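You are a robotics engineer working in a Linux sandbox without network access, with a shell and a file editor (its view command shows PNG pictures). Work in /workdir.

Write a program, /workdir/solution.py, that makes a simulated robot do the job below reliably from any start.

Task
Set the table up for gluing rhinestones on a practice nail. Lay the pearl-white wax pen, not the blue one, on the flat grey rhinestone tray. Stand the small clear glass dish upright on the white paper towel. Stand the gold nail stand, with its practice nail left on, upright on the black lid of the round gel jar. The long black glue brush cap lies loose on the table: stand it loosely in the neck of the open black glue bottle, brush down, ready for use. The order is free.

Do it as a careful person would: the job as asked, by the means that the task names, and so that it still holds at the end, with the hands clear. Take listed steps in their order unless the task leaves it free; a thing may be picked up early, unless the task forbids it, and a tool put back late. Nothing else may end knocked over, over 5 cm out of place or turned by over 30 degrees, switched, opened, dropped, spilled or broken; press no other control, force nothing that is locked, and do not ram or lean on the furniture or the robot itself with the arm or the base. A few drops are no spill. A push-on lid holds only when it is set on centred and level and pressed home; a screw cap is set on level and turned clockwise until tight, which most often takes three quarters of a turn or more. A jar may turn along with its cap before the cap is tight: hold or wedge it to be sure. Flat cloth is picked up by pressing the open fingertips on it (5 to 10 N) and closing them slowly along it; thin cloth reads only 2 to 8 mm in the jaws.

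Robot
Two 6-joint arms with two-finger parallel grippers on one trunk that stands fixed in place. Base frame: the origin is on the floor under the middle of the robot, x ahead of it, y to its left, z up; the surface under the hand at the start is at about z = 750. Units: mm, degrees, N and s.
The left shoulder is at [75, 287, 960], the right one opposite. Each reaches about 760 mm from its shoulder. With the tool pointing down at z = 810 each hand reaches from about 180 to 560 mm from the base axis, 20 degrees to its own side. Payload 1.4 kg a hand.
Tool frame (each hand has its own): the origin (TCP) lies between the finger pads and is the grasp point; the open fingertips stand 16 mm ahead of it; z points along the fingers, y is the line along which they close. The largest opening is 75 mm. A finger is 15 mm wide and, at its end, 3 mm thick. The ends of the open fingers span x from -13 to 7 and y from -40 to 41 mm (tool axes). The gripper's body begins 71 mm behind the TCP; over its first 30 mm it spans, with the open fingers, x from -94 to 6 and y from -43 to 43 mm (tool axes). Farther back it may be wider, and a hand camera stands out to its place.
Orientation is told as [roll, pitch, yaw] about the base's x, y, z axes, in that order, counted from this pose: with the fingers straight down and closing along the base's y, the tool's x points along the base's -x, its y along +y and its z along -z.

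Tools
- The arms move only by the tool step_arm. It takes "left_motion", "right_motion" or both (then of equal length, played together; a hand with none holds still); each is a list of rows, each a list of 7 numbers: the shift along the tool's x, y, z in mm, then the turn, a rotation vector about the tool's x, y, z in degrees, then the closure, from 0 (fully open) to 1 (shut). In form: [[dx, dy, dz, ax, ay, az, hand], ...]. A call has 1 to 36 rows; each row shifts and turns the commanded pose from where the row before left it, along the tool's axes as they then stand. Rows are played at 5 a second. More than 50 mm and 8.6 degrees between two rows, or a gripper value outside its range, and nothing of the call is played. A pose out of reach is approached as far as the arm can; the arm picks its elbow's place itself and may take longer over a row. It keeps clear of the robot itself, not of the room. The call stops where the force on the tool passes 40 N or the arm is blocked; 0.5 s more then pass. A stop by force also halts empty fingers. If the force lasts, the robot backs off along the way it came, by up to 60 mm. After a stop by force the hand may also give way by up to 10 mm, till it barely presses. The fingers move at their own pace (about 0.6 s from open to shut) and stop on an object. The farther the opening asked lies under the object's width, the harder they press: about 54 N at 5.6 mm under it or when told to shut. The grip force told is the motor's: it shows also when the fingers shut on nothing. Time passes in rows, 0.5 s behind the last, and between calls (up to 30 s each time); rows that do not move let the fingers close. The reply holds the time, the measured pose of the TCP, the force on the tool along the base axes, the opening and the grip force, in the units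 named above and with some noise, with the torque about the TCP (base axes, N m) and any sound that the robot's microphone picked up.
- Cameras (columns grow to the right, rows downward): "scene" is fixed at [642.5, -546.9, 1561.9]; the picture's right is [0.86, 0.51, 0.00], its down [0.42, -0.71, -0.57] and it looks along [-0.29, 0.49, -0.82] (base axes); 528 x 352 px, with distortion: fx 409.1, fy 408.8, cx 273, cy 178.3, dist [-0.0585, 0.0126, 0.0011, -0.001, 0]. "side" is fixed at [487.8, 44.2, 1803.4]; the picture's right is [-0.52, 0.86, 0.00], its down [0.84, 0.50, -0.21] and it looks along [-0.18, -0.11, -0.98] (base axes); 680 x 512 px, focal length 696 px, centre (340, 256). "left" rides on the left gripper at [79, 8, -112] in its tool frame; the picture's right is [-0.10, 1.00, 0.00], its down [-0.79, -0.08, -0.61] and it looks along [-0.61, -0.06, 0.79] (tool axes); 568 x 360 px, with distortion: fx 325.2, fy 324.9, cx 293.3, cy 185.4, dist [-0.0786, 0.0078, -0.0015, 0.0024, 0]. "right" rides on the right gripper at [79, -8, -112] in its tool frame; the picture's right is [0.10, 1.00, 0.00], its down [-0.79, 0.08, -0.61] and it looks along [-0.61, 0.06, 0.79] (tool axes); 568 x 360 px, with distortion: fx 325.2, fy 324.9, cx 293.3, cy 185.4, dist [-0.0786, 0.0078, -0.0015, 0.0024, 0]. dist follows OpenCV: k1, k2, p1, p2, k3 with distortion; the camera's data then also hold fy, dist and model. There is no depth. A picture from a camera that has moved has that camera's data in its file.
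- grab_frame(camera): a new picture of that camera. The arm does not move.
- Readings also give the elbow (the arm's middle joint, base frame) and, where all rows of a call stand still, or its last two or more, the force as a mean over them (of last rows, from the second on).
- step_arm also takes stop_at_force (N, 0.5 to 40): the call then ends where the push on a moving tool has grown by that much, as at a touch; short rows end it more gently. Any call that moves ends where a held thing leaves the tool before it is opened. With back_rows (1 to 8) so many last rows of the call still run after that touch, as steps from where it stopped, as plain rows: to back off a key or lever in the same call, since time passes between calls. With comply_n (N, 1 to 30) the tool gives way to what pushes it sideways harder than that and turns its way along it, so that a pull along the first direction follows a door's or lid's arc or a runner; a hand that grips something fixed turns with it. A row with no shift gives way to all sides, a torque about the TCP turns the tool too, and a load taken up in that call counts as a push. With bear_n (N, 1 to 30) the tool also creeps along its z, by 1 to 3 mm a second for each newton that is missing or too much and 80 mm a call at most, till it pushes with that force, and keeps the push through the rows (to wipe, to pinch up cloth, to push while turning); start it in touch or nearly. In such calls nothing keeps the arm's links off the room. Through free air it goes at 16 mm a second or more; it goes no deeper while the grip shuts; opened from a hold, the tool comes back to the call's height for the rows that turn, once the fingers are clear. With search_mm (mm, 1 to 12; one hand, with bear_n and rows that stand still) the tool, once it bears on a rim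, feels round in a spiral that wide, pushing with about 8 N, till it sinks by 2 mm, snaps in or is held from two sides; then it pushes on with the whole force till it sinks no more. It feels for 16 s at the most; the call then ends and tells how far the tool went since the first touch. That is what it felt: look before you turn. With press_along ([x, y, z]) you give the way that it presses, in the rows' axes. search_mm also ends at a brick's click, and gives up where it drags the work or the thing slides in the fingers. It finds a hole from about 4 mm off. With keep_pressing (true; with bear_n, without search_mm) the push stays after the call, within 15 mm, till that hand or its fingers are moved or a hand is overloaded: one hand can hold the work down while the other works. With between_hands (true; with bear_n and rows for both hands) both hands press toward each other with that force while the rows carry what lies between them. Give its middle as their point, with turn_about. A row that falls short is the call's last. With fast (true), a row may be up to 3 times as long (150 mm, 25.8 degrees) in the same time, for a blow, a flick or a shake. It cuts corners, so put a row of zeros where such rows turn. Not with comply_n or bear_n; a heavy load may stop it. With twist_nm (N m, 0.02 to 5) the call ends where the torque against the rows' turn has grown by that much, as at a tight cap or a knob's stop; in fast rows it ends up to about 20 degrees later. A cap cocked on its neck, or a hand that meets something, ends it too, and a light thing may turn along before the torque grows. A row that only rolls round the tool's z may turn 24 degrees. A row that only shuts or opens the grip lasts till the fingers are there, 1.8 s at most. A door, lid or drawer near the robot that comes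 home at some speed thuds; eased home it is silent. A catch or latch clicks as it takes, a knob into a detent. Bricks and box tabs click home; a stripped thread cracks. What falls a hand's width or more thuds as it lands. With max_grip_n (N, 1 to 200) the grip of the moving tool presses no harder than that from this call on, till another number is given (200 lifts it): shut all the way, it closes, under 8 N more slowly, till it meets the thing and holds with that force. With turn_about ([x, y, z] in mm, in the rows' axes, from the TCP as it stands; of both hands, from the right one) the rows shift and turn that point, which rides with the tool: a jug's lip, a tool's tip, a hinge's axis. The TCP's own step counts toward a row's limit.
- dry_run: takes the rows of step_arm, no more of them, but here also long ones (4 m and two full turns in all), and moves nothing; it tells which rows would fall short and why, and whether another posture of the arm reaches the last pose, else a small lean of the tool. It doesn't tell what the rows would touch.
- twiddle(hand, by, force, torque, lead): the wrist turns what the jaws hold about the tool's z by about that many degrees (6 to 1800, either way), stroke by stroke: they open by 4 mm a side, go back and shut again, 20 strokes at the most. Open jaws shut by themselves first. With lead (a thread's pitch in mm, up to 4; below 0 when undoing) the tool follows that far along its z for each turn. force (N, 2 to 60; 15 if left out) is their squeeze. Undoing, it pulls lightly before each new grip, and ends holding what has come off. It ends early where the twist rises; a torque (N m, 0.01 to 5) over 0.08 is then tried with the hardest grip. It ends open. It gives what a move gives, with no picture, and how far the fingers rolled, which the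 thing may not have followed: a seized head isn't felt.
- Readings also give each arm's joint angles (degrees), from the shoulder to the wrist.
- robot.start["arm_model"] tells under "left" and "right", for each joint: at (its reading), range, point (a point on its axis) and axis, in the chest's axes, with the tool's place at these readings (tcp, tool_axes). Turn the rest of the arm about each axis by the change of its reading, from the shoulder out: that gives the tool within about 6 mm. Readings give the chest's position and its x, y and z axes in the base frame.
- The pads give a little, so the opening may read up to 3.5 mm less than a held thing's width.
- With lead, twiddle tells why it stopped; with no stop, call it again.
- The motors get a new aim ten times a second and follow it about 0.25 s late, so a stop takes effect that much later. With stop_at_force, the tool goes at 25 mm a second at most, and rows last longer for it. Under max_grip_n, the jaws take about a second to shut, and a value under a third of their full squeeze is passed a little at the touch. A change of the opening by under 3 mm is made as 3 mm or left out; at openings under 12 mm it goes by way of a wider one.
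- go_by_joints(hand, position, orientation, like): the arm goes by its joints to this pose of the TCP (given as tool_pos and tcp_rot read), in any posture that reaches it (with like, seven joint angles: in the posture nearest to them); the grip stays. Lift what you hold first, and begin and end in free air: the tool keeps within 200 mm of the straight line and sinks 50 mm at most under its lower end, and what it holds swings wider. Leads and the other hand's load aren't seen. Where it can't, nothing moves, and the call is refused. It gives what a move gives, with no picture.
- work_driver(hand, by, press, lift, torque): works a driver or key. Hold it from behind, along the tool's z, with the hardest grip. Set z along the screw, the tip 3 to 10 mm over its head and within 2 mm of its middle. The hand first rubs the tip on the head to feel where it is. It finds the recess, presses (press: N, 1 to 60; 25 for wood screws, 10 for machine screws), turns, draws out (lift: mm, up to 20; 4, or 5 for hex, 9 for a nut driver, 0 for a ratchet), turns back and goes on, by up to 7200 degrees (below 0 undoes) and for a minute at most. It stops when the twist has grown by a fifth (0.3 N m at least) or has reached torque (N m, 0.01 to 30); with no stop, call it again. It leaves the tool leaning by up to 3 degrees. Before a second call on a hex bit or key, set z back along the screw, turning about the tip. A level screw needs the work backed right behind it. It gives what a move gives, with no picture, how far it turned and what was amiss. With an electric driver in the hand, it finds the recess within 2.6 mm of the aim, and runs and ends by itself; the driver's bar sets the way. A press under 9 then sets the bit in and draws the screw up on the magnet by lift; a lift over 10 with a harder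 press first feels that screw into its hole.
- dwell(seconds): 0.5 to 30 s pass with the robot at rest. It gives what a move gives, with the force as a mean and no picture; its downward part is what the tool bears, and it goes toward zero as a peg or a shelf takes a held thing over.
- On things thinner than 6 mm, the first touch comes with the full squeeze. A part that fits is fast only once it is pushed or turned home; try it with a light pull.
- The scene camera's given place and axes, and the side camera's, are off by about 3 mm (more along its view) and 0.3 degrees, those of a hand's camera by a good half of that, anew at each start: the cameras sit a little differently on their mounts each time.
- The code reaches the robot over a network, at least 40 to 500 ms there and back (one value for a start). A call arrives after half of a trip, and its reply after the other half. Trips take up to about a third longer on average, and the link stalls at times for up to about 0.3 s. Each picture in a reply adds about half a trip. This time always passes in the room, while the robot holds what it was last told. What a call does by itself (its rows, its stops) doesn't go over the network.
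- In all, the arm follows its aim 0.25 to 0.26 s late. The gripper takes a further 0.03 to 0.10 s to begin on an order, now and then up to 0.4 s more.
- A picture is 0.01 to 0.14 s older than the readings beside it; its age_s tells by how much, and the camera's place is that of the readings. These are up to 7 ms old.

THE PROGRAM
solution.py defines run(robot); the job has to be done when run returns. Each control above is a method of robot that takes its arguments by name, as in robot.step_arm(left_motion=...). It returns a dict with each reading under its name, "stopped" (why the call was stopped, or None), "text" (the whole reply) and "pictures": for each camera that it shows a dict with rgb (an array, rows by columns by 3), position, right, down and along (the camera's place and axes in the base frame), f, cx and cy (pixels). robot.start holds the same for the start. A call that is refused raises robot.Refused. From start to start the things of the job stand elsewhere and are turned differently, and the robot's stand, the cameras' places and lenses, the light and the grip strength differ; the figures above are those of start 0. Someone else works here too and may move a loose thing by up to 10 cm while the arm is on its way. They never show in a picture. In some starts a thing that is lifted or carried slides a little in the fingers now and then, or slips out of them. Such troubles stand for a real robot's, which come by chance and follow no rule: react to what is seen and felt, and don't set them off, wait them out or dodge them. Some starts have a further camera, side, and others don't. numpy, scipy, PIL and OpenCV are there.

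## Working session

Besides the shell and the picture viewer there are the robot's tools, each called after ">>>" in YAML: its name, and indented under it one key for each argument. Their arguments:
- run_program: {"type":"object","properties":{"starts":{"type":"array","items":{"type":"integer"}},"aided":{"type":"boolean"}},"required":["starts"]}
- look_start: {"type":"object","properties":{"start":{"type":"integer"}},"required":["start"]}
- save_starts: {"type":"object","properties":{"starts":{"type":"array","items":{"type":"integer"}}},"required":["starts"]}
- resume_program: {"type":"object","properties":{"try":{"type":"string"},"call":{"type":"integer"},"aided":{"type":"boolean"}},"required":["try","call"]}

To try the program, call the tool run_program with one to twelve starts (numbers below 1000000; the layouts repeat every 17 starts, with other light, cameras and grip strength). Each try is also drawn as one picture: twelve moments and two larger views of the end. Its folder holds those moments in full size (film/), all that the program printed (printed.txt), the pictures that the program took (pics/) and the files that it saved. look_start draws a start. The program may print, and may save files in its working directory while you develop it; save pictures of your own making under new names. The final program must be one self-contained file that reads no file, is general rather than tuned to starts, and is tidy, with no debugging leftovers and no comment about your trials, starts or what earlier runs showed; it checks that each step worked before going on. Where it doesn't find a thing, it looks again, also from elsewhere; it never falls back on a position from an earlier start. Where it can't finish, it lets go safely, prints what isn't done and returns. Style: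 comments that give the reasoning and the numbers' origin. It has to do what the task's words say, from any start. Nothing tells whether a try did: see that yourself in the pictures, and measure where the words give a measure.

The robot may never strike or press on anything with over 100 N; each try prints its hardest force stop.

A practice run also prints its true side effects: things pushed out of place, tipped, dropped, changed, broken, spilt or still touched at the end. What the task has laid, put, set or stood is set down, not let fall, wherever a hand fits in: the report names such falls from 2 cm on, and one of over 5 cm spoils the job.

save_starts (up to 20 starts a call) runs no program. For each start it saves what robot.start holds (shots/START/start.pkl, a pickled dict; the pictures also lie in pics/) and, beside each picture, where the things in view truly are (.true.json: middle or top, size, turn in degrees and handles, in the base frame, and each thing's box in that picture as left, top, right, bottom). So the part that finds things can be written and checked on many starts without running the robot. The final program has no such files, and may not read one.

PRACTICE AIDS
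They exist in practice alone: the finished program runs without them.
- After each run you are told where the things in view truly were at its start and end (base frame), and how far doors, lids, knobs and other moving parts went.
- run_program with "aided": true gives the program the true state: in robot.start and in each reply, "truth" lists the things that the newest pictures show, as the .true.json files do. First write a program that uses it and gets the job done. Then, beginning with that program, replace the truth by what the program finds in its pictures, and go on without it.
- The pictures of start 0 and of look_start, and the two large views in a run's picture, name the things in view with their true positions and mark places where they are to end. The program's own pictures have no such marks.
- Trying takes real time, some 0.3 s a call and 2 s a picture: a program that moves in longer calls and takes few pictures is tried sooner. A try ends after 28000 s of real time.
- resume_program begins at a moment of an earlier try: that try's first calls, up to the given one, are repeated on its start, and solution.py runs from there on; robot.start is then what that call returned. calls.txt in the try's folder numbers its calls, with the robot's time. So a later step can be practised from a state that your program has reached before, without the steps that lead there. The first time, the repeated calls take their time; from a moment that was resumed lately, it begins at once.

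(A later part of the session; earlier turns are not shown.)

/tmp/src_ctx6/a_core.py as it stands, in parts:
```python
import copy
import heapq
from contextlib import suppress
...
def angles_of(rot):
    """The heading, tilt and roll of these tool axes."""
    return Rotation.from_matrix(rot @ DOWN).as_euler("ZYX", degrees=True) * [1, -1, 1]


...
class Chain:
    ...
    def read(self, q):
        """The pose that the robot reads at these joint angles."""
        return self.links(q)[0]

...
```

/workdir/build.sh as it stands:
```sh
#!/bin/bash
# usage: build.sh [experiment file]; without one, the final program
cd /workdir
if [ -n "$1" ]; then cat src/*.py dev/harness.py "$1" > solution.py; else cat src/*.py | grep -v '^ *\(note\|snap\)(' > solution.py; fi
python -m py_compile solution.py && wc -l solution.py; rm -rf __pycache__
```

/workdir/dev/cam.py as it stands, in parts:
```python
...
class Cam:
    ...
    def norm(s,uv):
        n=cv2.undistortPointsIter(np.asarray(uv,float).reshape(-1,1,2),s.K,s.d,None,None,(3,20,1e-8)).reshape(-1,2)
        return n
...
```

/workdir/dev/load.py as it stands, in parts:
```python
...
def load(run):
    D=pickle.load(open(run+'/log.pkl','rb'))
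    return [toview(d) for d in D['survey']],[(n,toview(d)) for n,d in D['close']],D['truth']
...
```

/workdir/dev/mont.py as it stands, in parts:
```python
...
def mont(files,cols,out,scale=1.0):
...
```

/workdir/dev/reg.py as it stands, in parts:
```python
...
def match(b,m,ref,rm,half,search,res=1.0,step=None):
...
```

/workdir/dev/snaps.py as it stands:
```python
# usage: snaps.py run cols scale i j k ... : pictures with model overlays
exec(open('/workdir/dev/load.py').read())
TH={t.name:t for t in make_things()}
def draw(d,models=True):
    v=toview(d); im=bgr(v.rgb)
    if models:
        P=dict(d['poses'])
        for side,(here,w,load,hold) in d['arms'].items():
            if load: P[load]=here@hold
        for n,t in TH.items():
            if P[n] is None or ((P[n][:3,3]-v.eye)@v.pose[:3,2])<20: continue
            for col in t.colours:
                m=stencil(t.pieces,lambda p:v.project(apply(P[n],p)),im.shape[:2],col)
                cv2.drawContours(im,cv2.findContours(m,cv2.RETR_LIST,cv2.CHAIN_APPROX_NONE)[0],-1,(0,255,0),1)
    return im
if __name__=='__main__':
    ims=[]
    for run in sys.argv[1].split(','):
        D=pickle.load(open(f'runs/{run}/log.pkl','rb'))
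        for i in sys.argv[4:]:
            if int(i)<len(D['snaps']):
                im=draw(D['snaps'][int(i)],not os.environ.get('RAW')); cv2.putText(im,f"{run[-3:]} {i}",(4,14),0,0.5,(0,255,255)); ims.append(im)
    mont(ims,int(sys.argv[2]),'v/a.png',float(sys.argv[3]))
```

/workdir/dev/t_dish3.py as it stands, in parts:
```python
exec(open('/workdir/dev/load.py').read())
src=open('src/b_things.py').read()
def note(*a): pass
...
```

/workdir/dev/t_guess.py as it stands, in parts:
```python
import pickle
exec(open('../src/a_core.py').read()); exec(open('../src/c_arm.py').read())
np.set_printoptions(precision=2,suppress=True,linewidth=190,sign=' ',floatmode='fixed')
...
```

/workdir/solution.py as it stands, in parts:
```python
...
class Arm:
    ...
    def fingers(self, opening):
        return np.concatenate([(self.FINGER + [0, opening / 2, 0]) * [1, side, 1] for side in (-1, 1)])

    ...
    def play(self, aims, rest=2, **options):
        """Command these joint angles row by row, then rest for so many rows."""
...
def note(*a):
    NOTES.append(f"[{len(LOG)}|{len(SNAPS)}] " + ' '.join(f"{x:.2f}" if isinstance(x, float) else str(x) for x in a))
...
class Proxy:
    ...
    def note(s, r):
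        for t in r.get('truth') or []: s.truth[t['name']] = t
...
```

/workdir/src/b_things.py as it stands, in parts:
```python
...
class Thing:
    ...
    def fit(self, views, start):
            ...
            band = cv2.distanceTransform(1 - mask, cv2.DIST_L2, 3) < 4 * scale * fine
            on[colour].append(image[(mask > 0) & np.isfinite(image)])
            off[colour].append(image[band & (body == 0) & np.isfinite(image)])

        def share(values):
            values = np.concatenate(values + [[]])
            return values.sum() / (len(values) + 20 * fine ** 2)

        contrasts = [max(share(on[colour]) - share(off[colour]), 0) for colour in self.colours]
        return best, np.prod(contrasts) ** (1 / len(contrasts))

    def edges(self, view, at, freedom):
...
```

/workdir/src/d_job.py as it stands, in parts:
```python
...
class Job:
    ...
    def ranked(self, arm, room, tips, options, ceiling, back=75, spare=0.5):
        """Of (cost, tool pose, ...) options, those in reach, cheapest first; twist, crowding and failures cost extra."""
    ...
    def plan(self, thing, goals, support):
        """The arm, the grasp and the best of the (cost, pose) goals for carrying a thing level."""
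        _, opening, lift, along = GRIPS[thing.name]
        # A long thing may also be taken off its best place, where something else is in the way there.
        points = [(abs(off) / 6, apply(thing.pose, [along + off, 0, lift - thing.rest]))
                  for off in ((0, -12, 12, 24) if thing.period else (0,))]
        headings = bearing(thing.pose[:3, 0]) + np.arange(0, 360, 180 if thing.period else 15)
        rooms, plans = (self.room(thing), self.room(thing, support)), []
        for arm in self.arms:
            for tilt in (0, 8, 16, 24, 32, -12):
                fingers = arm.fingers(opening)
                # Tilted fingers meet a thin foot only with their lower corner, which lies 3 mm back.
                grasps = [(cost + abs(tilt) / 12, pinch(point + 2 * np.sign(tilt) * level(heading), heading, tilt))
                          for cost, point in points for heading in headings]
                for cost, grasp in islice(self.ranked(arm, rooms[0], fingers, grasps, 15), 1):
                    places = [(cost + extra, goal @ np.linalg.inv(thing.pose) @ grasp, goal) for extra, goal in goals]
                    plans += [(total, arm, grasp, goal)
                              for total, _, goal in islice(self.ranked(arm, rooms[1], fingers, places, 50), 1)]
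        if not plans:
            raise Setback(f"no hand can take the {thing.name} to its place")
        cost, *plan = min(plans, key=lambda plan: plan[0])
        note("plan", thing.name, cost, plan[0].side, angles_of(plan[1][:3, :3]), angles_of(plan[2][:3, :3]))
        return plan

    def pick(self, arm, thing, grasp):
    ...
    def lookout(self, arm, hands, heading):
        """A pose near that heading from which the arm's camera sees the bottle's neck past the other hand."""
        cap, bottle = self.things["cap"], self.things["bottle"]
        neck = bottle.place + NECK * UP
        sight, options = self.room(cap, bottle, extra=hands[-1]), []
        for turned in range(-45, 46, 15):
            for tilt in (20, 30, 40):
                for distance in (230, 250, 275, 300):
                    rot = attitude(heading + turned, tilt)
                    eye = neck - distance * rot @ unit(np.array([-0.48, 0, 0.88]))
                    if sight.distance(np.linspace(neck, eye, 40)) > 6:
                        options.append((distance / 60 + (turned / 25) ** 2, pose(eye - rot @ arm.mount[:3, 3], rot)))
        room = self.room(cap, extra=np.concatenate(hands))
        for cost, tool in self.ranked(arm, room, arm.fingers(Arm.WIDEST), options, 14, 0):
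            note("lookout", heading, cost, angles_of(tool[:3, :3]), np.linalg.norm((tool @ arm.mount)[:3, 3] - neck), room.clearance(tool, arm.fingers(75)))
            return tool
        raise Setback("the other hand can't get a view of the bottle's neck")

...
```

>>> run_program:
  starts: [56,59,61,62,63,69]
  aided: true

```text
start 56: the program ran to its end; ended at 2569 s after 1445 calls; force stops 0; side effects: none; picture: runs/019_start56/film.png
truly, at the start (base frame, mm): pearl wax pen middle [476.0, 117.0, 755.0], turned 168.0 degrees; rhinestone tray middle [430.0, 220.0, 754.0], turned 90.0 degrees; dappen dish middle [447.0, 313.0, 764.0], turned -17.0 degrees; paper towel middle [569.0, 211.0, 751.0], its own corners [[606.0, 281.0, 750.0], [606.0, 281.0, 751.0], [641.0, 177.0, 751.0], [641.0, 177.0, 750.0]], 53% lying open; gold nail stand middle [500.0, -270.0, 768.0], turned 90.0 degrees; gel jar lid middle [546.0, -134.0, 789.0], turned 90.0 degrees; glue brush cap middle [467.0, 30.0, 759.0], turned 90.0 degrees; nail glue bottle middle [387.0, 2.0, 778.0], turned -88.0 degrees; nail drill handpiece middle [365.0, 297.0, 766.0], turned 90.0 degrees; handpiece cradle middle [365.0, 300.0, 761.0], turned 90.0 degrees; primer brush cap middle [433.0, -175.0, 787.0], turned 98.0 degrees; sanding band middle [365.0, 381.0, 766.0], turned to -0.0 degrees (shut 0.0, open 360.0); cotton swab middle [386.0, -179.0, 752.0], turned -168.0 degrees; primer bottle middle [433.0, -175.0, 774.0], turned 98.0 degrees; liner brush middle [474.0, -119.0, 755.0], turned 23.0 degrees; cherry brush cap middle [465.0, 435.0, 789.0], turned 76.0 degrees
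truly, at the end (base frame, mm): pearl wax pen middle [452.0, 187.0, 762.0], turned 116.0 degrees; rhinestone tray middle [430.0, 220.0, 754.0], turned 90.0 degrees; dappen dish middle [567.0, 209.0, 765.0], turned -119.0 degrees; paper towel middle [569.0, 211.0, 751.0], its own corners [[606.0, 281.0, 750.0], [606.0, 281.0, 751.0], [641.0, 177.0, 751.0], [641.0, 177.0, 750.0]], 53% lying open; gold nail stand middle [571.0, -110.0, 813.0], turned 65.0 degrees; gel jar lid middle [565.0, -109.0, 789.0], turned 65.0 degrees; glue brush cap middle [387.0, 2.0, 810.0], turned 49.0 degrees; nail glue bottle middle [387.0, 2.0, 778.0], turned -89.0 degrees; direction slider middle [403.0, -390.0, 825.0], slid to 0.0 (shut 0.0, open 14.0); nail drill handpiece middle [365.0, 297.0, 766.0], turned 90.0 degrees; sanding band middle [365.0, 381.0, 766.0], turned to -0.0 degrees (shut 0.0, open 360.0); handpiece cradle middle [365.0, 300.0, 761.0], turned 90.0 degrees; drill power switch middle [443.0, -382.0, 822.0], turned to -13.0 degrees (shut -13.0, open 13.0); speed dial middle [442.0, -441.0, 826.0], turned to 0.0 degrees (shut 0.0, open 270.0); nail drill control box middle [425.0, -420.0, 785.0], turned 90.0 degrees; cherry brush cap middle [465.0, 435.0, 789.0], turned 76.0 degrees
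truly, parts that move: sanding band turns from 0 (shut) to 360 (open) degrees: -0 at the start, -0 to -0 on the way, -0 at the end; direction slider slides from 0 (shut) to 14 (open) mm: 0 at the start, 0 to 0 on the way, 0 at the end; drill power switch turns from -13 (shut) to 13 (open) degrees: -13 at the start, -13 to -13 on the way, -13 at the end; speed dial turns from 0 (shut) to 270 (open) degrees: 0 at the start, 0 to 0 on the way, 0 at the end; rhinestone box lid turns from 0 (shut) to 115 (open) degrees: -0 at the start, -0 to -0 on the way, -0 at the end
seed 56 {'pen': 'slip', 'dish': 'thing', 'stand': 'support', 'cap': 'slip'} lying
Setback: the pen has slipped out of the fingers.
Setback: the pen is nowhere to be seen.
Setback: the dish is no longer where it was.
Setback: the jar is no longer where it was.
Setback: the cap has slipped out of the fingers.
Setback: the cap is no longer where it was.
Setback: the pen is nowhere to be seen.
Setback: the pen is nowhere to be seen.
Setback: the cap is no longer where it was.
Setback: the cap is no longer where it was.
Setback: the pen is nowhere to be seen.
Setback: the pen is nowhere to be seen.
Not done: the pen isn't seen on the tray.
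Done: the dish is on the towel.
Done: the stand is on the jar.
Done: the cap is on the bottle.
real 2605 cpu 412 calls 1445

start 59: the program ran to its end; ended at 1871 s after 1054 calls; force stops 0; side effects: none; picture: runs/019_start59/film.png
truly, at the start (base frame, mm): pearl wax pen middle [306.0, -109.0, 755.0], turned -90.0 degrees; rhinestone tray middle [383.0, 144.0, 754.0], turned -96.0 degrees; dappen dish middle [305.0, 316.0, 764.0], turned -81.0 degrees; paper towel middle [519.0, 111.0, 751.0], its own corners [[556.0, 181.0, 750.0], [556.0, 181.0, 751.0], [591.0, 77.0, 751.0], [591.0, 77.0, 750.0]], 53% lying open; gold nail stand middle [450.0, -370.0, 768.0], turned 90.0 degrees; gel jar lid middle [496.0, -234.0, 789.0], turned 90.0 degrees; glue brush cap middle [418.0, -70.0, 759.0], turned 90.0 degrees; nail glue bottle middle [427.0, -141.0, 778.0], turned -72.0 degrees; primer brush cap middle [383.0, -275.0, 787.0], turned 98.0 degrees; nail drill handpiece middle [315.0, 197.0, 766.0], turned 90.0 degrees; primer bottle middle [383.0, -275.0, 774.0], turned 98.0 degrees; handpiece cradle middle [315.0, 200.0, 761.0], turned 90.0 degrees; cotton swab middle [336.0, -279.0, 752.0], turned -168.0 degrees; liner brush middle [424.0, -219.0, 755.0], turned 23.0 degrees; blue wax pen middle [383.0, -294.0, 756.0], turned -173.0 degrees; sanding band middle [315.0, 281.0, 766.0], turned to -0.0 degrees (shut 0.0, open 360.0)
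truly, at the end (base frame, mm): pearl wax pen middle [385.0, 143.0, 763.0], turned -95.0 degrees; rhinestone tray middle [383.0, 144.0, 754.0], turned -96.0 degrees; dappen dish middle [516.0, 109.0, 765.0], turned -91.0 degrees; paper towel middle [519.0, 111.0, 751.0], its own corners [[556.0, 181.0, 750.0], [555.0, 181.0, 751.0], [591.0, 77.0, 751.0], [591.0, 77.0, 750.0]], 54% lying open; gold nail stand middle [506.0, -208.0, 813.0], turned 88.0 degrees; gel jar lid middle [501.0, -208.0, 789.0], turned 90.0 degrees; glue brush cap middle [426.0, -140.0, 810.0], turned 123.0 degrees; nail glue bottle middle [426.0, -140.0, 778.0], turned -72.0 degrees; sanding band middle [315.0, 281.0, 766.0], turned to -0.0 degrees (shut 0.0, open 360.0); primer brush cap middle [383.0, -275.0, 787.0], turned 98.0 degrees; cherry brush cap middle [415.0, 335.0, 789.0], turned 76.0 degrees; cotton swab middle [336.0, -279.0, 752.0], turned -168.0 degrees; direction slider middle [353.0, -490.0, 825.0], slid to 0.0 (shut 0.0, open 14.0); primer bottle middle [383.0, -275.0, 774.0], turned 98.0 degrees; rose brush cap middle [423.0, 385.0, 789.0], turned 84.0 degrees; blue wax pen middle [383.0, -294.0, 756.0], turned -173.0 degrees
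truly, parts that move: sanding band turns from 0 (shut) to 360 (open) degrees: -0 at the start, -0 to -0 on the way, -0 at the end; direction slider slides from 0 (shut) to 14 (open) mm: 0 at the start, 0 to 0 on the way, 0 at the end; drill power switch turns from -13 (shut) to 13 (open) degrees: -13 at the start, -13 to -13 on the way, -13 at the end; speed dial turns from 0 (shut) to 270 (open) degrees: 0 at the start, 0 to 0 on the way, 0 at the end; remover pump slides from 0 (shut) to 12 (open) mm: -0 at the start, -0 to -0 on the way, -0 at the end; rhinestone box lid turns from 0 (shut) to 115 (open) degrees: -0 at the start, -0 to -0 on the way, -0 at the end; clamp lamp switch turns from -13 (shut) to 13 (open) degrees: 13 at the start, 13 to 13 on the way, 13 at the end
seed 59 {'pen': 'slip', 'dish': 'thing', 'stand': 'support', 'cap': 'slip'} upright
Setback: the pen has slipped out of the fingers.
Setback: the dish is no longer where it was.
Setback: the jar is no longer where it was.
Setback: the cap has slipped out of the fingers.
Done: the pen is on the tray.
Done: the dish is on the towel.
Done: the stand is on the jar.
Done: the cap is on the bottle.
real 2037 cpu 271 calls 1054

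start 61: the program ran to its end; ended at 2006 s after 1025 calls; force stops 0; side effects: none; picture: runs/019_start61/film.png
truly, at the start (base frame, mm): pearl wax pen middle [342.0, -89.0, 755.0], turned -12.0 degrees; rhinestone tray middle [376.0, 110.0, 754.0], turned 162.0 degrees; dappen dish middle [344.0, 399.0, 764.0], turned -7.0 degrees; paper towel middle [519.0, 161.0, 751.0], its own corners [[556.0, 231.0, 750.0], [556.0, 231.0, 751.0], [591.0, 127.0, 751.0], [591.0, 127.0, 750.0]], 53% lying open; gold nail stand middle [450.0, -320.0, 768.0], turned 90.0 degrees; gel jar lid middle [496.0, -184.0, 789.0], turned 90.0 degrees; glue brush cap middle [418.0, -20.0, 759.0], turned 90.0 degrees; nail glue bottle middle [477.0, -102.0, 778.0], turned 55.0 degrees; primer brush cap middle [383.0, -225.0, 787.0], turned 98.0 degrees; nail drill handpiece middle [315.0, 247.0, 766.0], turned 90.0 degrees; primer bottle middle [383.0, -225.0, 774.0], turned 98.0 degrees; cotton swab middle [336.0, -229.0, 752.0], turned -168.0 degrees; liner brush middle [424.0, -169.0, 755.0], turned 23.0 degrees; handpiece cradle middle [315.0, 250.0, 761.0], turned 90.0 degrees; blue wax pen middle [383.0, -244.0, 756.0], turned -173.0 degrees; sanding band middle [315.0, 331.0, 766.0], turned to -0.0 degrees (shut 0.0, open 360.0)
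truly, at the end (base frame, mm): pearl wax pen middle [382.0, 108.0, 763.0], turned -17.0 degrees; rhinestone tray middle [377.0, 110.0, 754.0], turned 162.0 degrees; dappen dish middle [520.0, 158.0, 765.0], turned 24.0 degrees; paper towel middle [519.0, 160.0, 751.0], its own corners [[556.0, 231.0, 750.0], [556.0, 231.0, 751.0], [591.0, 127.0, 751.0], [591.0, 127.0, 750.0]], 53% lying open; gold nail stand middle [498.0, -187.0, 813.0], turned 75.0 degrees; gel jar lid middle [496.0, -184.0, 789.0], turned 90.0 degrees; glue brush cap middle [478.0, -101.0, 810.0], turned 97.0 degrees; nail glue bottle middle [478.0, -101.0, 778.0], turned 55.0 degrees; sanding band middle [315.0, 331.0, 766.0], turned to -0.0 degrees (shut 0.0, open 360.0); direction slider middle [353.0, -440.0, 825.0], slid to 0.0 (shut 0.0, open 14.0); nail drill handpiece middle [315.0, 247.0, 766.0], turned 90.0 degrees; handpiece cradle middle [315.0, 250.0, 761.0], turned 90.0 degrees; drill power switch middle [394.0, -432.0, 822.0], turned to -13.0 degrees (shut -13.0, open 13.0); cherry brush cap middle [415.0, 385.0, 789.0], turned 76.0 degrees; primer brush cap middle [383.0, -225.0, 787.0], turned 98.0 degrees; cotton swab middle [336.0, -229.0, 752.0], turned -168.0 degrees
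truly, parts that move: sanding band turns from 0 (shut) to 360 (open) degrees: -0 at the start, -0 to -0 on the way, -0 at the end; direction slider slides from 0 (shut) to 14 (open) mm: 0 at the start, 0 to 0 on the way, 0 at the end; drill power switch turns from -13 (shut) to 13 (open) degrees: -13 at the start, -13 to -13 on the way, -13 at the end; speed dial turns from 0 (shut) to 270 (open) degrees: 0 at the start, 0 to 0 on the way, 0 at the end; rhinestone box lid turns from 0 (shut) to 115 (open) degrees: -0 at the start, -0 to -0 on the way, -0 at the end
seed 61 {'pen': 'support', 'dish': 'slip', 'stand': 'thing', 'cap': 'support'} neck
Setback: the tray is no longer where it was.
Setback: the dish has slipped out of the fingers.
Setback: the stand is no longer where it was.
Setback: the bottle is no longer where it was.
Done: the pen is on the tray.
Done: the dish is on the towel.
Done: the stand is on the jar.
Done: the cap is on the bottle.
real 2070 cpu 248 calls 1025

start 62: the program ran to its end; ended at 1889 s after 929 calls; force stops 0; side effects: none; picture: runs/019_start62/film.png
truly, at the start (base frame, mm): pearl wax pen middle [385.0, -17.0, 755.0], turned 8.0 degrees; rhinestone tray middle [448.0, 139.0, 754.0], turned 106.0 degrees; dappen dish middle [471.0, 227.0, 764.0], turned 87.0 degrees; paper towel middle [569.0, 111.0, 751.0], its own corners [[606.0, 181.0, 750.0], [606.0, 181.0, 751.0], [641.0, 77.0, 751.0], [641.0, 77.0, 750.0]], 53% lying open; gold nail stand middle [500.0, -370.0, 768.0], turned 90.0 degrees; gel jar lid middle [546.0, -234.0, 789.0], turned 90.0 degrees; glue brush cap middle [468.0, -70.0, 759.0], turned 90.0 degrees; nail glue bottle middle [511.0, -141.0, 778.0], turned -145.0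 degrees; primer brush cap middle [433.0, -275.0, 787.0], turned 98.0 degrees; cotton swab middle [386.0, -279.0, 752.0], turned -168.0 degrees; nail drill handpiece middle [365.0, 197.0, 766.0], turned 90.0 degrees; primer bottle middle [433.0, -275.0, 774.0], turned 98.0 degrees; handpiece cradle middle [365.0, 200.0, 761.0], turned 90.0 degrees; liner brush middle [474.0, -219.0, 755.0], turned 23.0 degrees; blue wax pen middle [433.0, -294.0, 756.0], turned -173.0 degrees; coiled cord middle [305.0, -189.0, 678.0]
truly, at the end (base frame, mm): pearl wax pen middle [443.0, 161.0, 762.0], turned -75.0 degrees; rhinestone tray middle [448.0, 140.0, 754.0], turned 106.0 degrees; dappen dish middle [568.0, 108.0, 765.0], turned 3.0 degrees; paper towel middle [569.0, 111.0, 751.0], its own corners [[606.0, 181.0, 750.0], [606.0, 181.0, 751.0], [641.0, 77.0, 751.0], [641.0, 77.0, 750.0]], 53% lying open; gold nail stand middle [544.0, -231.0, 813.0], turned -139.0 degrees; gel jar lid middle [546.0, -234.0, 789.0], turned 90.0 degrees; glue brush cap middle [511.0, -141.0, 810.0], turned 108.0 degrees; nail glue bottle middle [511.0, -141.0, 778.0], turned -145.0 degrees; sanding band middle [365.0, 282.0, 766.0], turned to 0.0 degrees (shut 0.0, open 360.0); primer brush cap middle [433.0, -275.0, 787.0], turned 98.0 degrees; direction slider middle [403.0, -490.0, 825.0], slid to 0.0 (shut 0.0, open 14.0); cotton swab middle [386.0, -279.0, 752.0], turned -168.0 degrees; nail drill handpiece middle [365.0, 197.0, 766.0], turned 90.0 degrees; handpiece cradle middle [365.0, 200.0, 761.0], turned 90.0 degrees; cherry brush cap middle [465.0, 335.0, 789.0], turned 76.0 degrees; primer bottle middle [433.0, -275.0, 774.0], turned 98.0 degrees
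truly, parts that move: sanding band turns from 0 (shut) to 360 (open) degrees: -0 at the start, -0 to -0 on the way, 0 at the end; direction slider slides from 0 (shut) to 14 (open) mm: 0 at the start, 0 to 0 on the way, 0 at the end; drill power switch turns from -13 (shut) to 13 (open) degrees: -13 at the start, -13 to -13 on the way, -13 at the end; clamp lamp switch turns from -13 (shut) to 13 (open) degrees: 13 at the start, 13 to 13 on the way, 13 at the end; speed dial turns from 0 (shut) to 270 (open) degrees: 0 at the start, 0 to 0 on the way, 0 at the end; rhinestone box lid turns from 0 (shut) to 115 (open) degrees: -0 at the start, -0 to -0 on the way, -0 at the end
seed 62 {'pen': 'slip', 'dish': 'thing', 'stand': 'support', 'cap': 'slip'} neck
Setback: the pen has slipped out of the fingers.
Setback: the pen is nowhere to be seen.
Setback: the dish is no longer where it was.
Setback: the jar is no longer where it was.
Done: the pen is on the tray.
Done: the dish is on the towel.
Done: the stand is on the jar.
Done: the cap is on the bottle.
real 1994 cpu 255 calls 929

start 63: the program ran to its end; ended at 1585 s after 967 calls; force stops 0; side effects: none; picture: runs/019_start63/film.png
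truly, at the start (base frame, mm): pearl wax pen middle [388.0, 47.0, 755.0], turned 155.0 degrees; rhinestone tray middle [399.0, 157.0, 754.0], turned -95.0 degrees; dappen dish middle [423.0, 295.0, 764.0], turned -64.0 degrees; paper towel middle [519.0, 160.0, 751.0], its own corners [[556.0, 231.0, 750.0], [556.0, 231.0, 751.0], [591.0, 127.0, 751.0], [591.0, 127.0, 750.0]], 53% lying open; gold nail stand middle [450.0, -320.0, 768.0], turned 90.0 degrees; gel jar lid middle [496.0, -184.0, 789.0], turned 90.0 degrees; glue brush cap middle [417.0, -20.0, 759.0], turned 90.0 degrees; nail glue bottle middle [418.0, -75.0, 778.0], turned 98.0 degrees; nail drill handpiece middle [315.0, 247.0, 766.0], turned 90.0 degrees; handpiece cradle middle [315.0, 250.0, 761.0], turned 90.0 degrees; sanding band middle [315.0, 331.0, 766.0], turned to -0.0 degrees (shut 0.0, open 360.0); primer brush cap middle [383.0, -225.0, 787.0], turned 98.0 degrees; primer bottle middle [383.0, -225.0, 774.0], turned 98.0 degrees; cherry brush cap middle [415.0, 385.0, 789.0], turned 76.0 degrees; cotton swab middle [336.0, -229.0, 752.0], turned -168.0 degrees; liner brush middle [424.0, -169.0, 755.0], turned 23.0 degrees
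truly, at the end (base frame, mm): pearl wax pen middle [400.0, 159.0, 763.0], turned 85.0 degrees; rhinestone tray middle [399.0, 157.0, 754.0], turned -95.0 degrees; dappen dish middle [519.0, 158.0, 765.0], turned -48.0 degrees; paper towel middle [519.0, 160.0, 751.0], its own corners [[556.0, 231.0, 750.0], [556.0, 231.0, 751.0], [591.0, 127.0, 751.0], [591.0, 127.0, 750.0]], 53% lying open; gold nail stand middle [500.0, -182.0, 813.0], turned 54.0 degrees; gel jar lid middle [496.0, -184.0, 789.0], turned 90.0 degrees; glue brush cap middle [420.0, -79.0, 810.0], turned 56.0 degrees; nail glue bottle middle [420.0, -79.0, 778.0], turned 97.0 degrees; direction slider middle [353.0, -440.0, 825.0], slid to 0.0 (shut 0.0, open 14.0); nail drill handpiece middle [315.0, 247.0, 766.0], turned 90.0 degrees; handpiece cradle middle [315.0, 250.0, 761.0], turned 90.0 degrees; drill power switch middle [393.0, -432.0, 822.0], turned to -13.0 degrees (shut -13.0, open 13.0); cherry brush cap middle [415.0, 385.0, 789.0], turned 76.0 degrees; primer brush cap middle [383.0, -225.0, 787.0], turned 98.0 degrees; cotton swab middle [336.0, -229.0, 752.0], turned -168.0 degrees; rose brush cap middle [423.0, 435.0, 789.0], turned 84.0 degrees
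truly, parts that move: sanding band turns from 0 (shut) to 360 (open) degrees: -0 at the start, -0 to -0 on the way, -0 at the end; direction slider slides from 0 (shut) to 14 (open) mm: 0 at the start, 0 to 0 on the way, 0 at the end; drill power switch turns from -13 (shut) to 13 (open) degrees: -13 at the start, -13 to -13 on the way, -13 at the end; speed dial turns from 0 (shut) to 270 (open) degrees: 0 at the start, 0 to 0 on the way, 0 at the end; rhinestone box lid turns from 0 (shut) to 115 (open) degrees: -0 at the start, -0 to -0 on the way, -0 at the end
seed 63 {'pen': 'thing', 'dish': 'support', 'stand': 'slip', 'cap': 'thing'} lying
Setback: the pen is no longer where it was.
Setback: the towel is no longer where it was.
Setback: the stand has slipped out of the fingers.
Setback: the cap is no longer where it was.
Done: the pen is on the tray.
Done: the dish is on the towel.
Done: the stand is on the jar.
Done: the cap is on the bottle.
real 1779 cpu 258 calls 967

start 69: the program ran to its end; ended at 1626 s after 1007 calls; force stops 0; side effects: none; picture: runs/019_start69/film.png
truly, at the start (base frame, mm): pearl wax pen middle [238.0, 8.0, 755.0], turned -101.0 degrees; rhinestone tray middle [339.0, 161.0, 754.0], turned -92.0 degrees; dappen dish middle [375.0, 293.0, 764.0], turned -48.0 degrees; paper towel middle [469.0, 160.0, 751.0], its own corners [[506.0, 231.0, 750.0], [506.0, 231.0, 751.0], [541.0, 127.0, 751.0], [541.0, 127.0, 750.0]], 53% lying open; gold nail stand middle [400.0, -320.0, 768.0], turned 90.0 degrees; gel jar lid middle [446.0, -184.0, 789.0], turned 90.0 degrees; glue brush cap middle [368.0, -20.0, 759.0], turned 90.0 degrees; nail glue bottle middle [428.0, -69.0, 778.0], turned 18.0 degrees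; primer brush cap middle [333.0, -225.0, 787.0], turned 98.0 degrees; nail drill handpiece middle [265.0, 247.0, 766.0], turned 90.0 degrees; primer bottle middle [333.0, -225.0, 774.0], turned 98.0 degrees; liner brush middle [374.0, -169.0, 755.0], turned 23.0 degrees; handpiece cradle middle [265.0, 250.0, 761.0], turned 90.0 degrees; cotton swab middle [286.0, -229.0, 752.0], turned -168.0 degrees; blue wax pen middle [333.0, -244.0, 756.0], turned -173.0 degrees; builder gel jar middle [446.0, -184.0, 770.0], turned 90.0 degrees
truly, at the end (base frame, mm): pearl wax pen middle [339.0, 161.0, 763.0], turned -91.0 degrees; rhinestone tray middle [340.0, 161.0, 754.0], turned -92.0 degrees; dappen dish middle [467.0, 158.0, 765.0], turned -24.0 degrees; paper towel middle [469.0, 161.0, 751.0], its own corners [[506.0, 231.0, 750.0], [506.0, 231.0, 751.0], [541.0, 127.0, 751.0], [541.0, 127.0, 750.0]], 53% lying open; gold nail stand middle [449.0, -183.0, 813.0], turned 79.0 degrees; gel jar lid middle [446.0, -184.0, 789.0], turned 90.0 degrees; glue brush cap middle [427.0, -69.0, 810.0], turned 73.0 degrees; nail glue bottle middle [427.0, -69.0, 778.0], turned 18.0 degrees; direction slider middle [303.0, -440.0, 825.0], slid to 0.0 (shut 0.0, open 14.0); sanding band middle [265.0, 331.0, 766.0], turned to -0.0 degrees (shut 0.0, open 360.0); drill power switch middle [344.0, -432.0, 822.0], turned to -13.0 degrees (shut -13.0, open 13.0); cherry brush cap middle [365.0, 385.0, 789.0], turned 76.0 degrees; primer brush cap middle [333.0, -225.0, 787.0], turned 98.0 degrees; nail drill handpiece middle [265.0, 247.0, 766.0], turned 90.0 degrees; handpiece cradle middle [265.0, 250.0, 761.0], turned 90.0 degrees; rose brush cap middle [373.0, 435.0, 789.0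], turned 84.0 degrees
truly, parts that move: sanding band turns from 0 (shut) to 360 (open) degrees: -0 at the start, -0 to -0 on the way, -0 at the end; direction slider slides from 0 (shut) to 14 (open) mm: 0 at the start, 0 to 0 on the way, 0 at the end; drill power switch turns from -13 (shut) to 13 (open) degrees: -13 at the start, -13 to -13 on the way, -13 at the end; speed dial turns from 0 (shut) to 270 (open) degrees: 0 at the start, 0 to 0 on the way, 0 at the end; rhinestone box lid turns from 0 (shut) to 115 (open) degrees: -0 at the start, -0 to -0 on the way, -0 at the end
seed 69 {'pen': 'thing', 'dish': 'support', 'stand': 'slip', 'cap': 'thing'} neck
Setback: the pen is no longer where it was.
Setback: the towel is no longer where it was.
Setback: the stand has slipped out of the fingers.
Setback: the cap is no longer where it was.
Done: the pen is on the tray.
Done: the dish is on the towel.
Done: the stand is on the jar.
Done: the cap is on the bottle.
real 1868 cpu 275 calls 1007
```

```bash
cd /workdir && grep 'pen\|set down' runs/019_start62/notes.txt | grep -v 'stock\|candidate' | cut -c1-90 | sed -n '5,22p'; echo; grep -A200 'INJECT drop cap' runs/019_start56/notes.txt | grep ' cap ' | grep -v 'stock' | cut -c1-90 | head -22; python - <<'EOF'
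import pickle,numpy as np
D=pickle.load(open('/workdir/runs/019_start56/log.pkl','rb')); last=None;out=[]
for i,(n,kw,r) in enumerate(D['log']):
    for t in r.get('truth') or []:
        if t['name']=='glue brush cap' and (last is None or np.linalg.norm(np.subtract(t['centre'],last))>8): last=t['centre']; out.append((i,*map(int,last)))
print(out[:30])
EOF
```

```text
[73|3] INJECT drop pen [ 417.4   70.8  794.4]
[146|21] in place pen [-0.5 -1.7  0.0  0.0  0.0 -0.8] 0.01
[146|21] confirm pen [-0.8 -2.2  0.0  0.0  0.0 -1.1] 0.03
[212|39] in place pen [ 4.5  0.4  0.0  0.0  0.0  3.3] 0.05
[290|58] in place pen [-1.4 -0.1  0.0  0.0  0.0 -0.2] 0.00
[290|58] confirm pen [-0.1  0.5  0.0  0.0  0.0  0.5] 0.53
[332|63] set down -1.40 [ 2.6 -1.0 -1.4 -0.3 -0.6 -0.0]
[398|81] in place pen [-0.5  1.4  0.0  0.0  0.0  0.6] 0.00
[398|81] confirm pen [ 0.2 -0.2  0.0  0.0  0.0 -0.2] 0.61
[517|104] in place pen [-2.5  0.2  0.0  0.0  0.0 -0.3] 0.00
[517|104] confirm pen [-0.3  0.7  0.0  0.0  0.0  0.0] 0.45
[562|109] set down -0.45 [-0.7 -0.0 -0.4 -0.2  0.7 -0.1]
[629|127] in place pen [-2.1  0.8  0.0  0.0  0.0 -0.0] 0.00
[629|127] confirm pen [ 0.3 -0.3  0.0  0.0  0.0  0.0] 0.56
[671|131] set down 1.74 [ 0.5  0.6  1.7  0.2 -0.2  0.1]
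[818|165] in place pen [-1.1  0.6  0.0  0.0  0.0 -0.3] 0.00
[818|165] confirm pen [ 0.3 -0.4  0.0  0.0  0.0  0.1] 0.51
[818|165] plan pen 1.56 left [-25.8   8.0   0.0] [-75.0  -0.0 180.0]

[652|130] INJECT drop cap [ 388.8   92.3  779.0]
[726|148] in place cap [-0.9  0.0  0.1  0.4 -1.4  0.0] -0.10
[726|148] confirm cap [ 14.2 -11.0   0.0   0.0   0.0   8.2] 0.00
[726|148]   candidate cap [ 378.2   90.8] 0.65
[726|148]   candidate cap [ 375.2   48.5] 0.02
[726|148]   candidate cap [ 366.0  226.2] 0.14
[726|148] plan cap 3.03 right [ 85.3   8.0   0.0] [ 50.0  -0.0 180.0]
[733|149] confirm cap [-0.1 -0.1  0.0  0.0  0.0  0.5] 0.39
[736|150] confirm cap [-0.0 -0.1  0.0  0.0  0.0  0.2] 0.00
[807|168] in place cap [ 1.0 -0.7  0.2  3.5  2.7  0.0] -0.08
[807|168] confirm cap [ 0.0 -0.0  0.0  0.0  0.0 -0.4] 0.67
[873|186] in place cap [ 0.7 -0.2  0.6  2.6  1.6  0.0] -0.12
[873|186] confirm cap [ 0.0  0.0  0.0  0.0  0.0 -0.2] 0.63
[939|204] in place cap [ 0.0  0.3  2.0 -1.4 -0.0  0.0] -0.10
[939|204] confirm cap [-0.0  0.2  0.0  0.0  0.0  0.0] 0.65
[939|204] plan cap 4.45 right [85.2 24.0 -0.0] [ 50.0  -0.0 180.0]
[947|205] confirm cap [-0.0 -0.8  0.0  0.0  0.0  0.5] 0.00
[1019|223] in place cap [ 0.1 -0.4  0.3  0.4  0.8  0.0] -0.12
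[1019|223] confirm cap [-0.0 -0.3  0.0  0.0  0.0  0.2] 0.66
[1019|223] plan cap 5.04 right [ 85.4   8.0   0.0] [ 50.0  -0.0 180.0]
[1026|224] confirm cap [-0.1 -0.3  0.0  0.0  0.0  0.6] 0.37
[1029|225] confirm cap [ 0.1  0.0  0.0  0.0  0.0 -0.1] 0.00
[(0, 467, 30, 759), (649, 467, 32, 778), (650, 423, 70, 779), (651, 391, 92, 781), (652, 379, 90, 759), (1259, 384, 89, 779), (1260, 367, 101, 785), (1267, 367, 99, 776), (1270, 367, 99, 767), (1274, 366, 99, 759), (1317, 366, 100, 777), (1318, 365, 83, 796), (1319, 369, 60, 837), (1320, 376, 44, 872), (1328, 386, 3, 864), (1332, 387, 1, 856), (1340, 385, 3, 847), (1343, 385, 3, 837), (1348, 386, 2, 829), (1353, 386, 2, 817)]
```

```bash
cd /workdir && grep -A30 '818|165\] plan pen' runs/019_start62/notes.txt | grep 'pen\|set down\|landed\|tray\|width' | cut -c1-90 | head; python - <<'EOF'
exec(open('/workdir/dev/snaps.py').read().split("if __name__")[0])
ims=[]
for run,idx in (('019_start56',(149,150,205)),('019_start62',(166,167,168))):
    D=pickle.load(open(f'runs/{run}/log.pkl','rb')); ims+=[draw(D['snaps'][i]) for i in idx]
    print([D['snaps'][i]['truth']['pearl wax pen']['centre'] for i in idx],D['snaps'][idx[0]]['poses']['pen'][:3,3],D['snaps'][idx[0]]['truth']['rhinestone tray']['centre'],D['snaps'][idx[0]]['poses']['tray'][:3,3]); del D
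mont(ims,3,'v/a.png',0.85)
EOF
```

```text
[818|165] plan pen 1.56 left [-25.8   8.0   0.0] [-75.0  -0.0 180.0]
[825|166] confirm pen [-1.1  0.2  0.0  0.0  0.0  0.4] 0.74
[828|167] confirm pen [ 1.3 -0.8  0.0  0.0  0.0 -0.3] 0.77
[834|167] landed -0.71 [-0.3  0.7 -0.7  0.2  0.2 -0.1]
[838|168] confirm pen [ 0.9 -0.6  0.0  0.0  0.0 -0.1] 0.77
[841|168] width 9.40
[846|169] confirm tray [-0.3 -0.1  0.0  0.0  0.0  0.2] 0.76
[863|169] set down -1.58 [ 0.6 -0.1 -1.6 -0.0 -0.3  0.0]
[[452.0, 187.0, 762.0], [452.0, 187.0, 762.0], [452.0, 187.0, 762.0]] [ 432.92  221.16  788.15] [430.0, 220.0, 754.0] [ 430.71  221.20  750.00]
[[358.0, -56.0, 755.0], [358.0, -56.0, 755.0], [443.0, 162.0, 786.0]] [375.14 -56.92 755.00] [448.0, 139.0, 754.0] [ 449.52  145.63  750.00]
```

View /workdir/v/a.png

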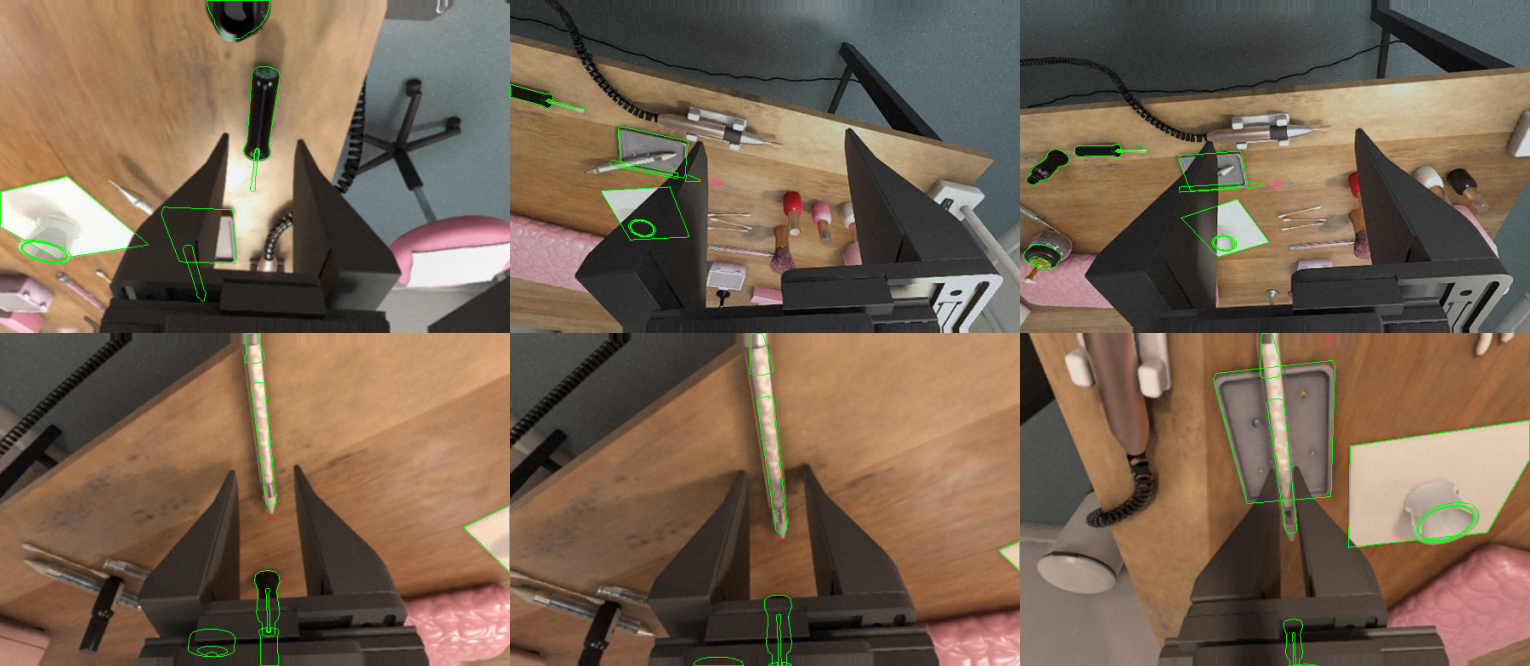

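```bash
cd /workdir && python - <<'EOF'
s=open('src/b_things.py').read()
old='''        contrasts = [max(share(on[colour]) - share(off[colour]), 0) for colour in self.colours]
        return best, np.prod(contrasts) ** (1 / len(contrasts))
'''
new='''        contrasts = [share(on[colour]) - share(off[colour]) for colour in self.colours]
        contrasts = np.maximum(contrasts, max(0, *contrasts) / 10)      # the lamp's sheen may drown a pale part
        return best, np.prod(contrasts) ** (1 / len(contrasts))
'''
assert old in s; open('src/b_things.py','w').write(s.replace(old,new))
import re,glob,collections,numpy as np
Q=collections.defaultdict(list); C=collections.defaultdict(list)
for f in sorted(glob.glob('runs/01[6-9]_start*/notes.txt')):
    L=open(f).read().split('\n'); stock={l.split()[0] for l in L if '] stock' in l}
    for l in L:
        m=re.match(r'(\S+) confirm (\w+) \[(.*)\] (\S+)',l)
        if m and m[1] not in stock:
            d=np.array(m[3].split(),float)
            if np.linalg.norm(d[:2])<4: Q[m[2]].append((float(m[4]),f[6:8]+'/'+f[14:16]))
for n,q in Q.items(): print(n,len(q),' '.join(f'{a:.2f}({b})' for a,b in sorted(q)[:9]))
EOF
cat dev/t_find.py | head -30
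```

```text
pen 103 0.00(18/57) 0.00(18/60) 0.00(19/63) 0.00(19/69) 0.51(19/69) 0.59(19/69) 0.60(19/69) 0.65(17/48) 0.65(18/62)
tray 24 0.58(18/60) 0.61(17/43) 0.65(17/44) 0.67(18/61) 0.67(19/61) 0.71(17/48) 0.72(18/56) 0.73(17/47) 0.73(17/49)
dish 115 0.00(18/59) 0.00(18/59) 0.00(18/59) 0.00(18/59) 0.01(18/62) 0.02(18/59) 0.09(18/59) 0.15(18/59) 0.15(18/61)
towel 24 0.60(17/43) 0.64(18/62) 0.66(19/62) 0.70(18/57) 0.72(17/48) 0.80(17/49) 0.80(17/50) 0.80(18/59) 0.81(19/59)
stand 118 0.01(18/58) 0.01(18/61) 0.01(19/61) 0.69(19/59) 0.74(19/62) 0.75(19/59) 0.75(19/59) 0.76(19/56) 0.77(17/48)
jar 25 0.64(17/49) 0.66(17/40) 0.66(17/43) 0.69(18/56) 0.69(19/56) 0.72(18/58) 0.73(17/41) 0.73(17/42) 0.73(17/44)
cap 216 0.00(18/57) 0.00(18/60) 0.00(19/56) 0.00(19/56) 0.00(19/56) 0.00(19/63) 0.00(19/69) 0.27(17/42) 0.30(19/61)
bottle 27 0.00(18/58) 0.00(19/61) 0.72(19/61) 0.74(18/61) 0.76(17/49) 0.77(17/50) 0.80(17/47) 0.80(18/60) 0.81(17/43)
exec(open('/workdir/dev/off.py').read())
import io,contextlib,re
from multiprocessing import Pool
def one(run):
  with contextlib.redirect_stdout(io.StringIO()) as f:
    D=pickle.load(open(f'{run}/log.pkl','rb')); V=[toview(d) for d in D['survey']]
    T={t.name:t for t in make_things()}; tr={t['name']:t for t in D['start']['truth']}
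    for n in sys.argv[1].split(','): T[n].find(V,[])
  out=run[-6:]+' '
  for n in sys.argv[1].split(','):
    q=sorted(((float(l.split()[-1]),np.array(re.findall(r'[-0-9.]+',l)[:2],float)) for l in f.getvalue().splitlines() if f'candidate {n}' in l),key=lambda x:-x[0])
    c=tr.get(NAMES[n],{}).get('centre')
    out+=f"{n} {q[0][0]:.2f}/{max([x for x,p in q if np.linalg.norm(p-q[0][1])>50]+[0]):.2f} e{np.linalg.norm(q[0][1]-c[:2]) if c else -1:.0f} "
  return out
with Pool(2) as p: print('\n'.join(p.imap(one,sum([sorted(glob.glob(g)) for g in sys.argv[2:]],[]))))
```

```bash
cd /workdir && python dev/t_find.py cap,dish 'runs/017_start4[0-9]' 'runs/018_start5*' 'runs/019_start6[39]' | paste - - 
```

```text
tart40 cap 0.55/0.10 e3 dish 0.40/0.13 e4 	tart41 cap 0.54/0.11 e4 dish 0.36/0.11 e4 
tart42 cap 0.55/0.09 e1 dish 0.36/0.12 e1 	tart43 cap 0.66/0.07 e1 dish 0.33/0.09 e1 
tart44 cap 0.53/0.13 e4 dish 0.46/0.14 e2 	tart45 cap 0.65/0.10 e7 dish 0.42/0.15 e8 
tart46 cap 0.57/0.11 e3 dish 0.47/0.12 e3 	tart47 cap 0.58/0.13 e6 dish 0.48/0.13 e6 
tart48 cap 0.58/0.10 e6 dish 0.39/0.13 e6 	tart49 cap 0.63/0.09 e3 dish 0.39/0.07 e3 
tart56 cap 0.65/0.09 e1 dish 0.45/0.10 e2 	tart57 cap 0.53/0.10 e3 dish 0.42/0.12 e3 
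tart58 cap 0.55/0.13 e1 dish 0.31/0.12 e1 	tart59 cap 0.55/0.09 e1 dish 0.35/0.12 e1 
tart63 cap 0.56/0.10 e2 dish 0.45/0.13 e3 	tart69 cap 0.59/0.11 e2 dish 0.40/0.12 e3 
```

```bash
cd /workdir && python - <<'EOF'
def edit(f,*pairs):
    s=open(f).read()
    for old,new in pairs:
        assert s.count(old)==1,(f,old,s.count(old)); s=s.replace(old,new)
    open(f,'w').write(s)
edit('src/a_core.py',('import copy\n','''"""Set the table up for gluing rhinestones: pen on tray, dish on towel, stand on jar, brush cap in bottle.

The motors' readings are off by degrees, while the cap has under a millimetre of play. So all is
measured with the hand cameras: a survey maps the table's wood grain and calibrates both arms on it,
each later picture is located on that map, and the things are found by fitting their shapes to the
pictures. The soft joints tell when something touches down, as the hand then stops following.
"""
import copy
'''))
edit('src/d_job.py',
('''        cost, *plan = min(plans, key=lambda plan: plan[0])
        note("plan", thing.name, cost, plan[0].side, angles_of(plan[1][:3, :3]), angles_of(plan[2][:3, :3]))
        return plan
''','''        note("plan", thing.name, *[(p[0], p[1].side, angles_of(p[2][:3, :3])) for p in [min(plans, key=lambda plan: plan[0])]])
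        return min(plans, key=lambda plan: plan[0])[1:]
'''),
('''        for cost, tool in self.ranked(arm, room, arm.fingers(Arm.WIDEST), options, 14, 0):
            note("lookout", heading, cost, ''','''        for _, tool in self.ranked(arm, room, arm.fingers(Arm.WIDEST), options, 14, 0):
            note("lookout", heading, _, '''))
EOF
./build.sh && python - <<'EOF'
import ast,re
src=open('/workdir/solution.py').read(); tree=ast.parse(src)
for i,l in enumerate(src.split('\n'),1):
    if len(l)>120: print(i,len(l),l.strip()[:60])
for f in ast.walk(tree):
    if isinstance(f,ast.FunctionDef):
        st={n.id for n in ast.walk(f) if isinstance(n,ast.Name) and isinstance(n.ctx,ast.Store)}|{a.arg for a in f.args.args}
        ld={n.id for n in ast.walk(f) if isinstance(n,ast.Name) and isinstance(n.ctx,ast.Load)}
        if st-ld-{'_','self'}: print('unused in',f.name,st-ld-{'_','self'})
names=[n.name for n in ast.walk(tree) if isinstance(n,(ast.FunctionDef,ast.ClassDef))]+re.findall(r'^\s*([A-Z_]{3,})\b',src,re.M)+re.findall(r'self\.(\w+)',src)
print('once:',[n for n in set(names) if len(re.findall(r'\b'+n+r'\b',src))==1])
print(re.findall(r'.*\b(?:note|snap|truth|open\()\b.*',src))
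EOF
```

```text
1463 solution.py
608 124 yield stencil(self.pieces, lambda p: (view.project(apply(at,
617 127 x = minimize(cost, x, method="Nelder-Mead", options={"initia
658 127 moves = [view.project(apply(nudged(at, 0.1 * nudge), anchors
737 125 Thing("pen", lathe(None, (-72, 1), (-46, 5), (54, 5), lying=
743 124 Thing("stand", lathe(None, (0, 16), (2.5, 16)) + lathe("gold
745 124 Thing("jar", lathe(None, (0, 26), (8, 30), (24, 30), (32, 25
830 121 solutions = (self.chain.solve(goal, self.guess(goal), forwar
881 124 self.sag = np.clip(self.sag + 0.3 * slid * (self.aim - self.
1090 125 sightings = [(view.without(support.pose, support.shape), exp
1122 125 room, tips = self.room(arm.load, arm.other.load, extra=apply
1152 121 """Of (cost, tool pose, ...) options, those in reach, cheape
1166 125 elif arm.reaches(tool, spare, 55) and all(arm.reaches(m, spa
1340 124 sightings.append((view.without(seen, bottle.shape, 2), nudge
1405 123 hands = [apply(upright(SLANTED, heading, bottle.place + heig
1463 135 print(f"Not done: the {name} isn't seen on the {support}." i
once: []
[]
```

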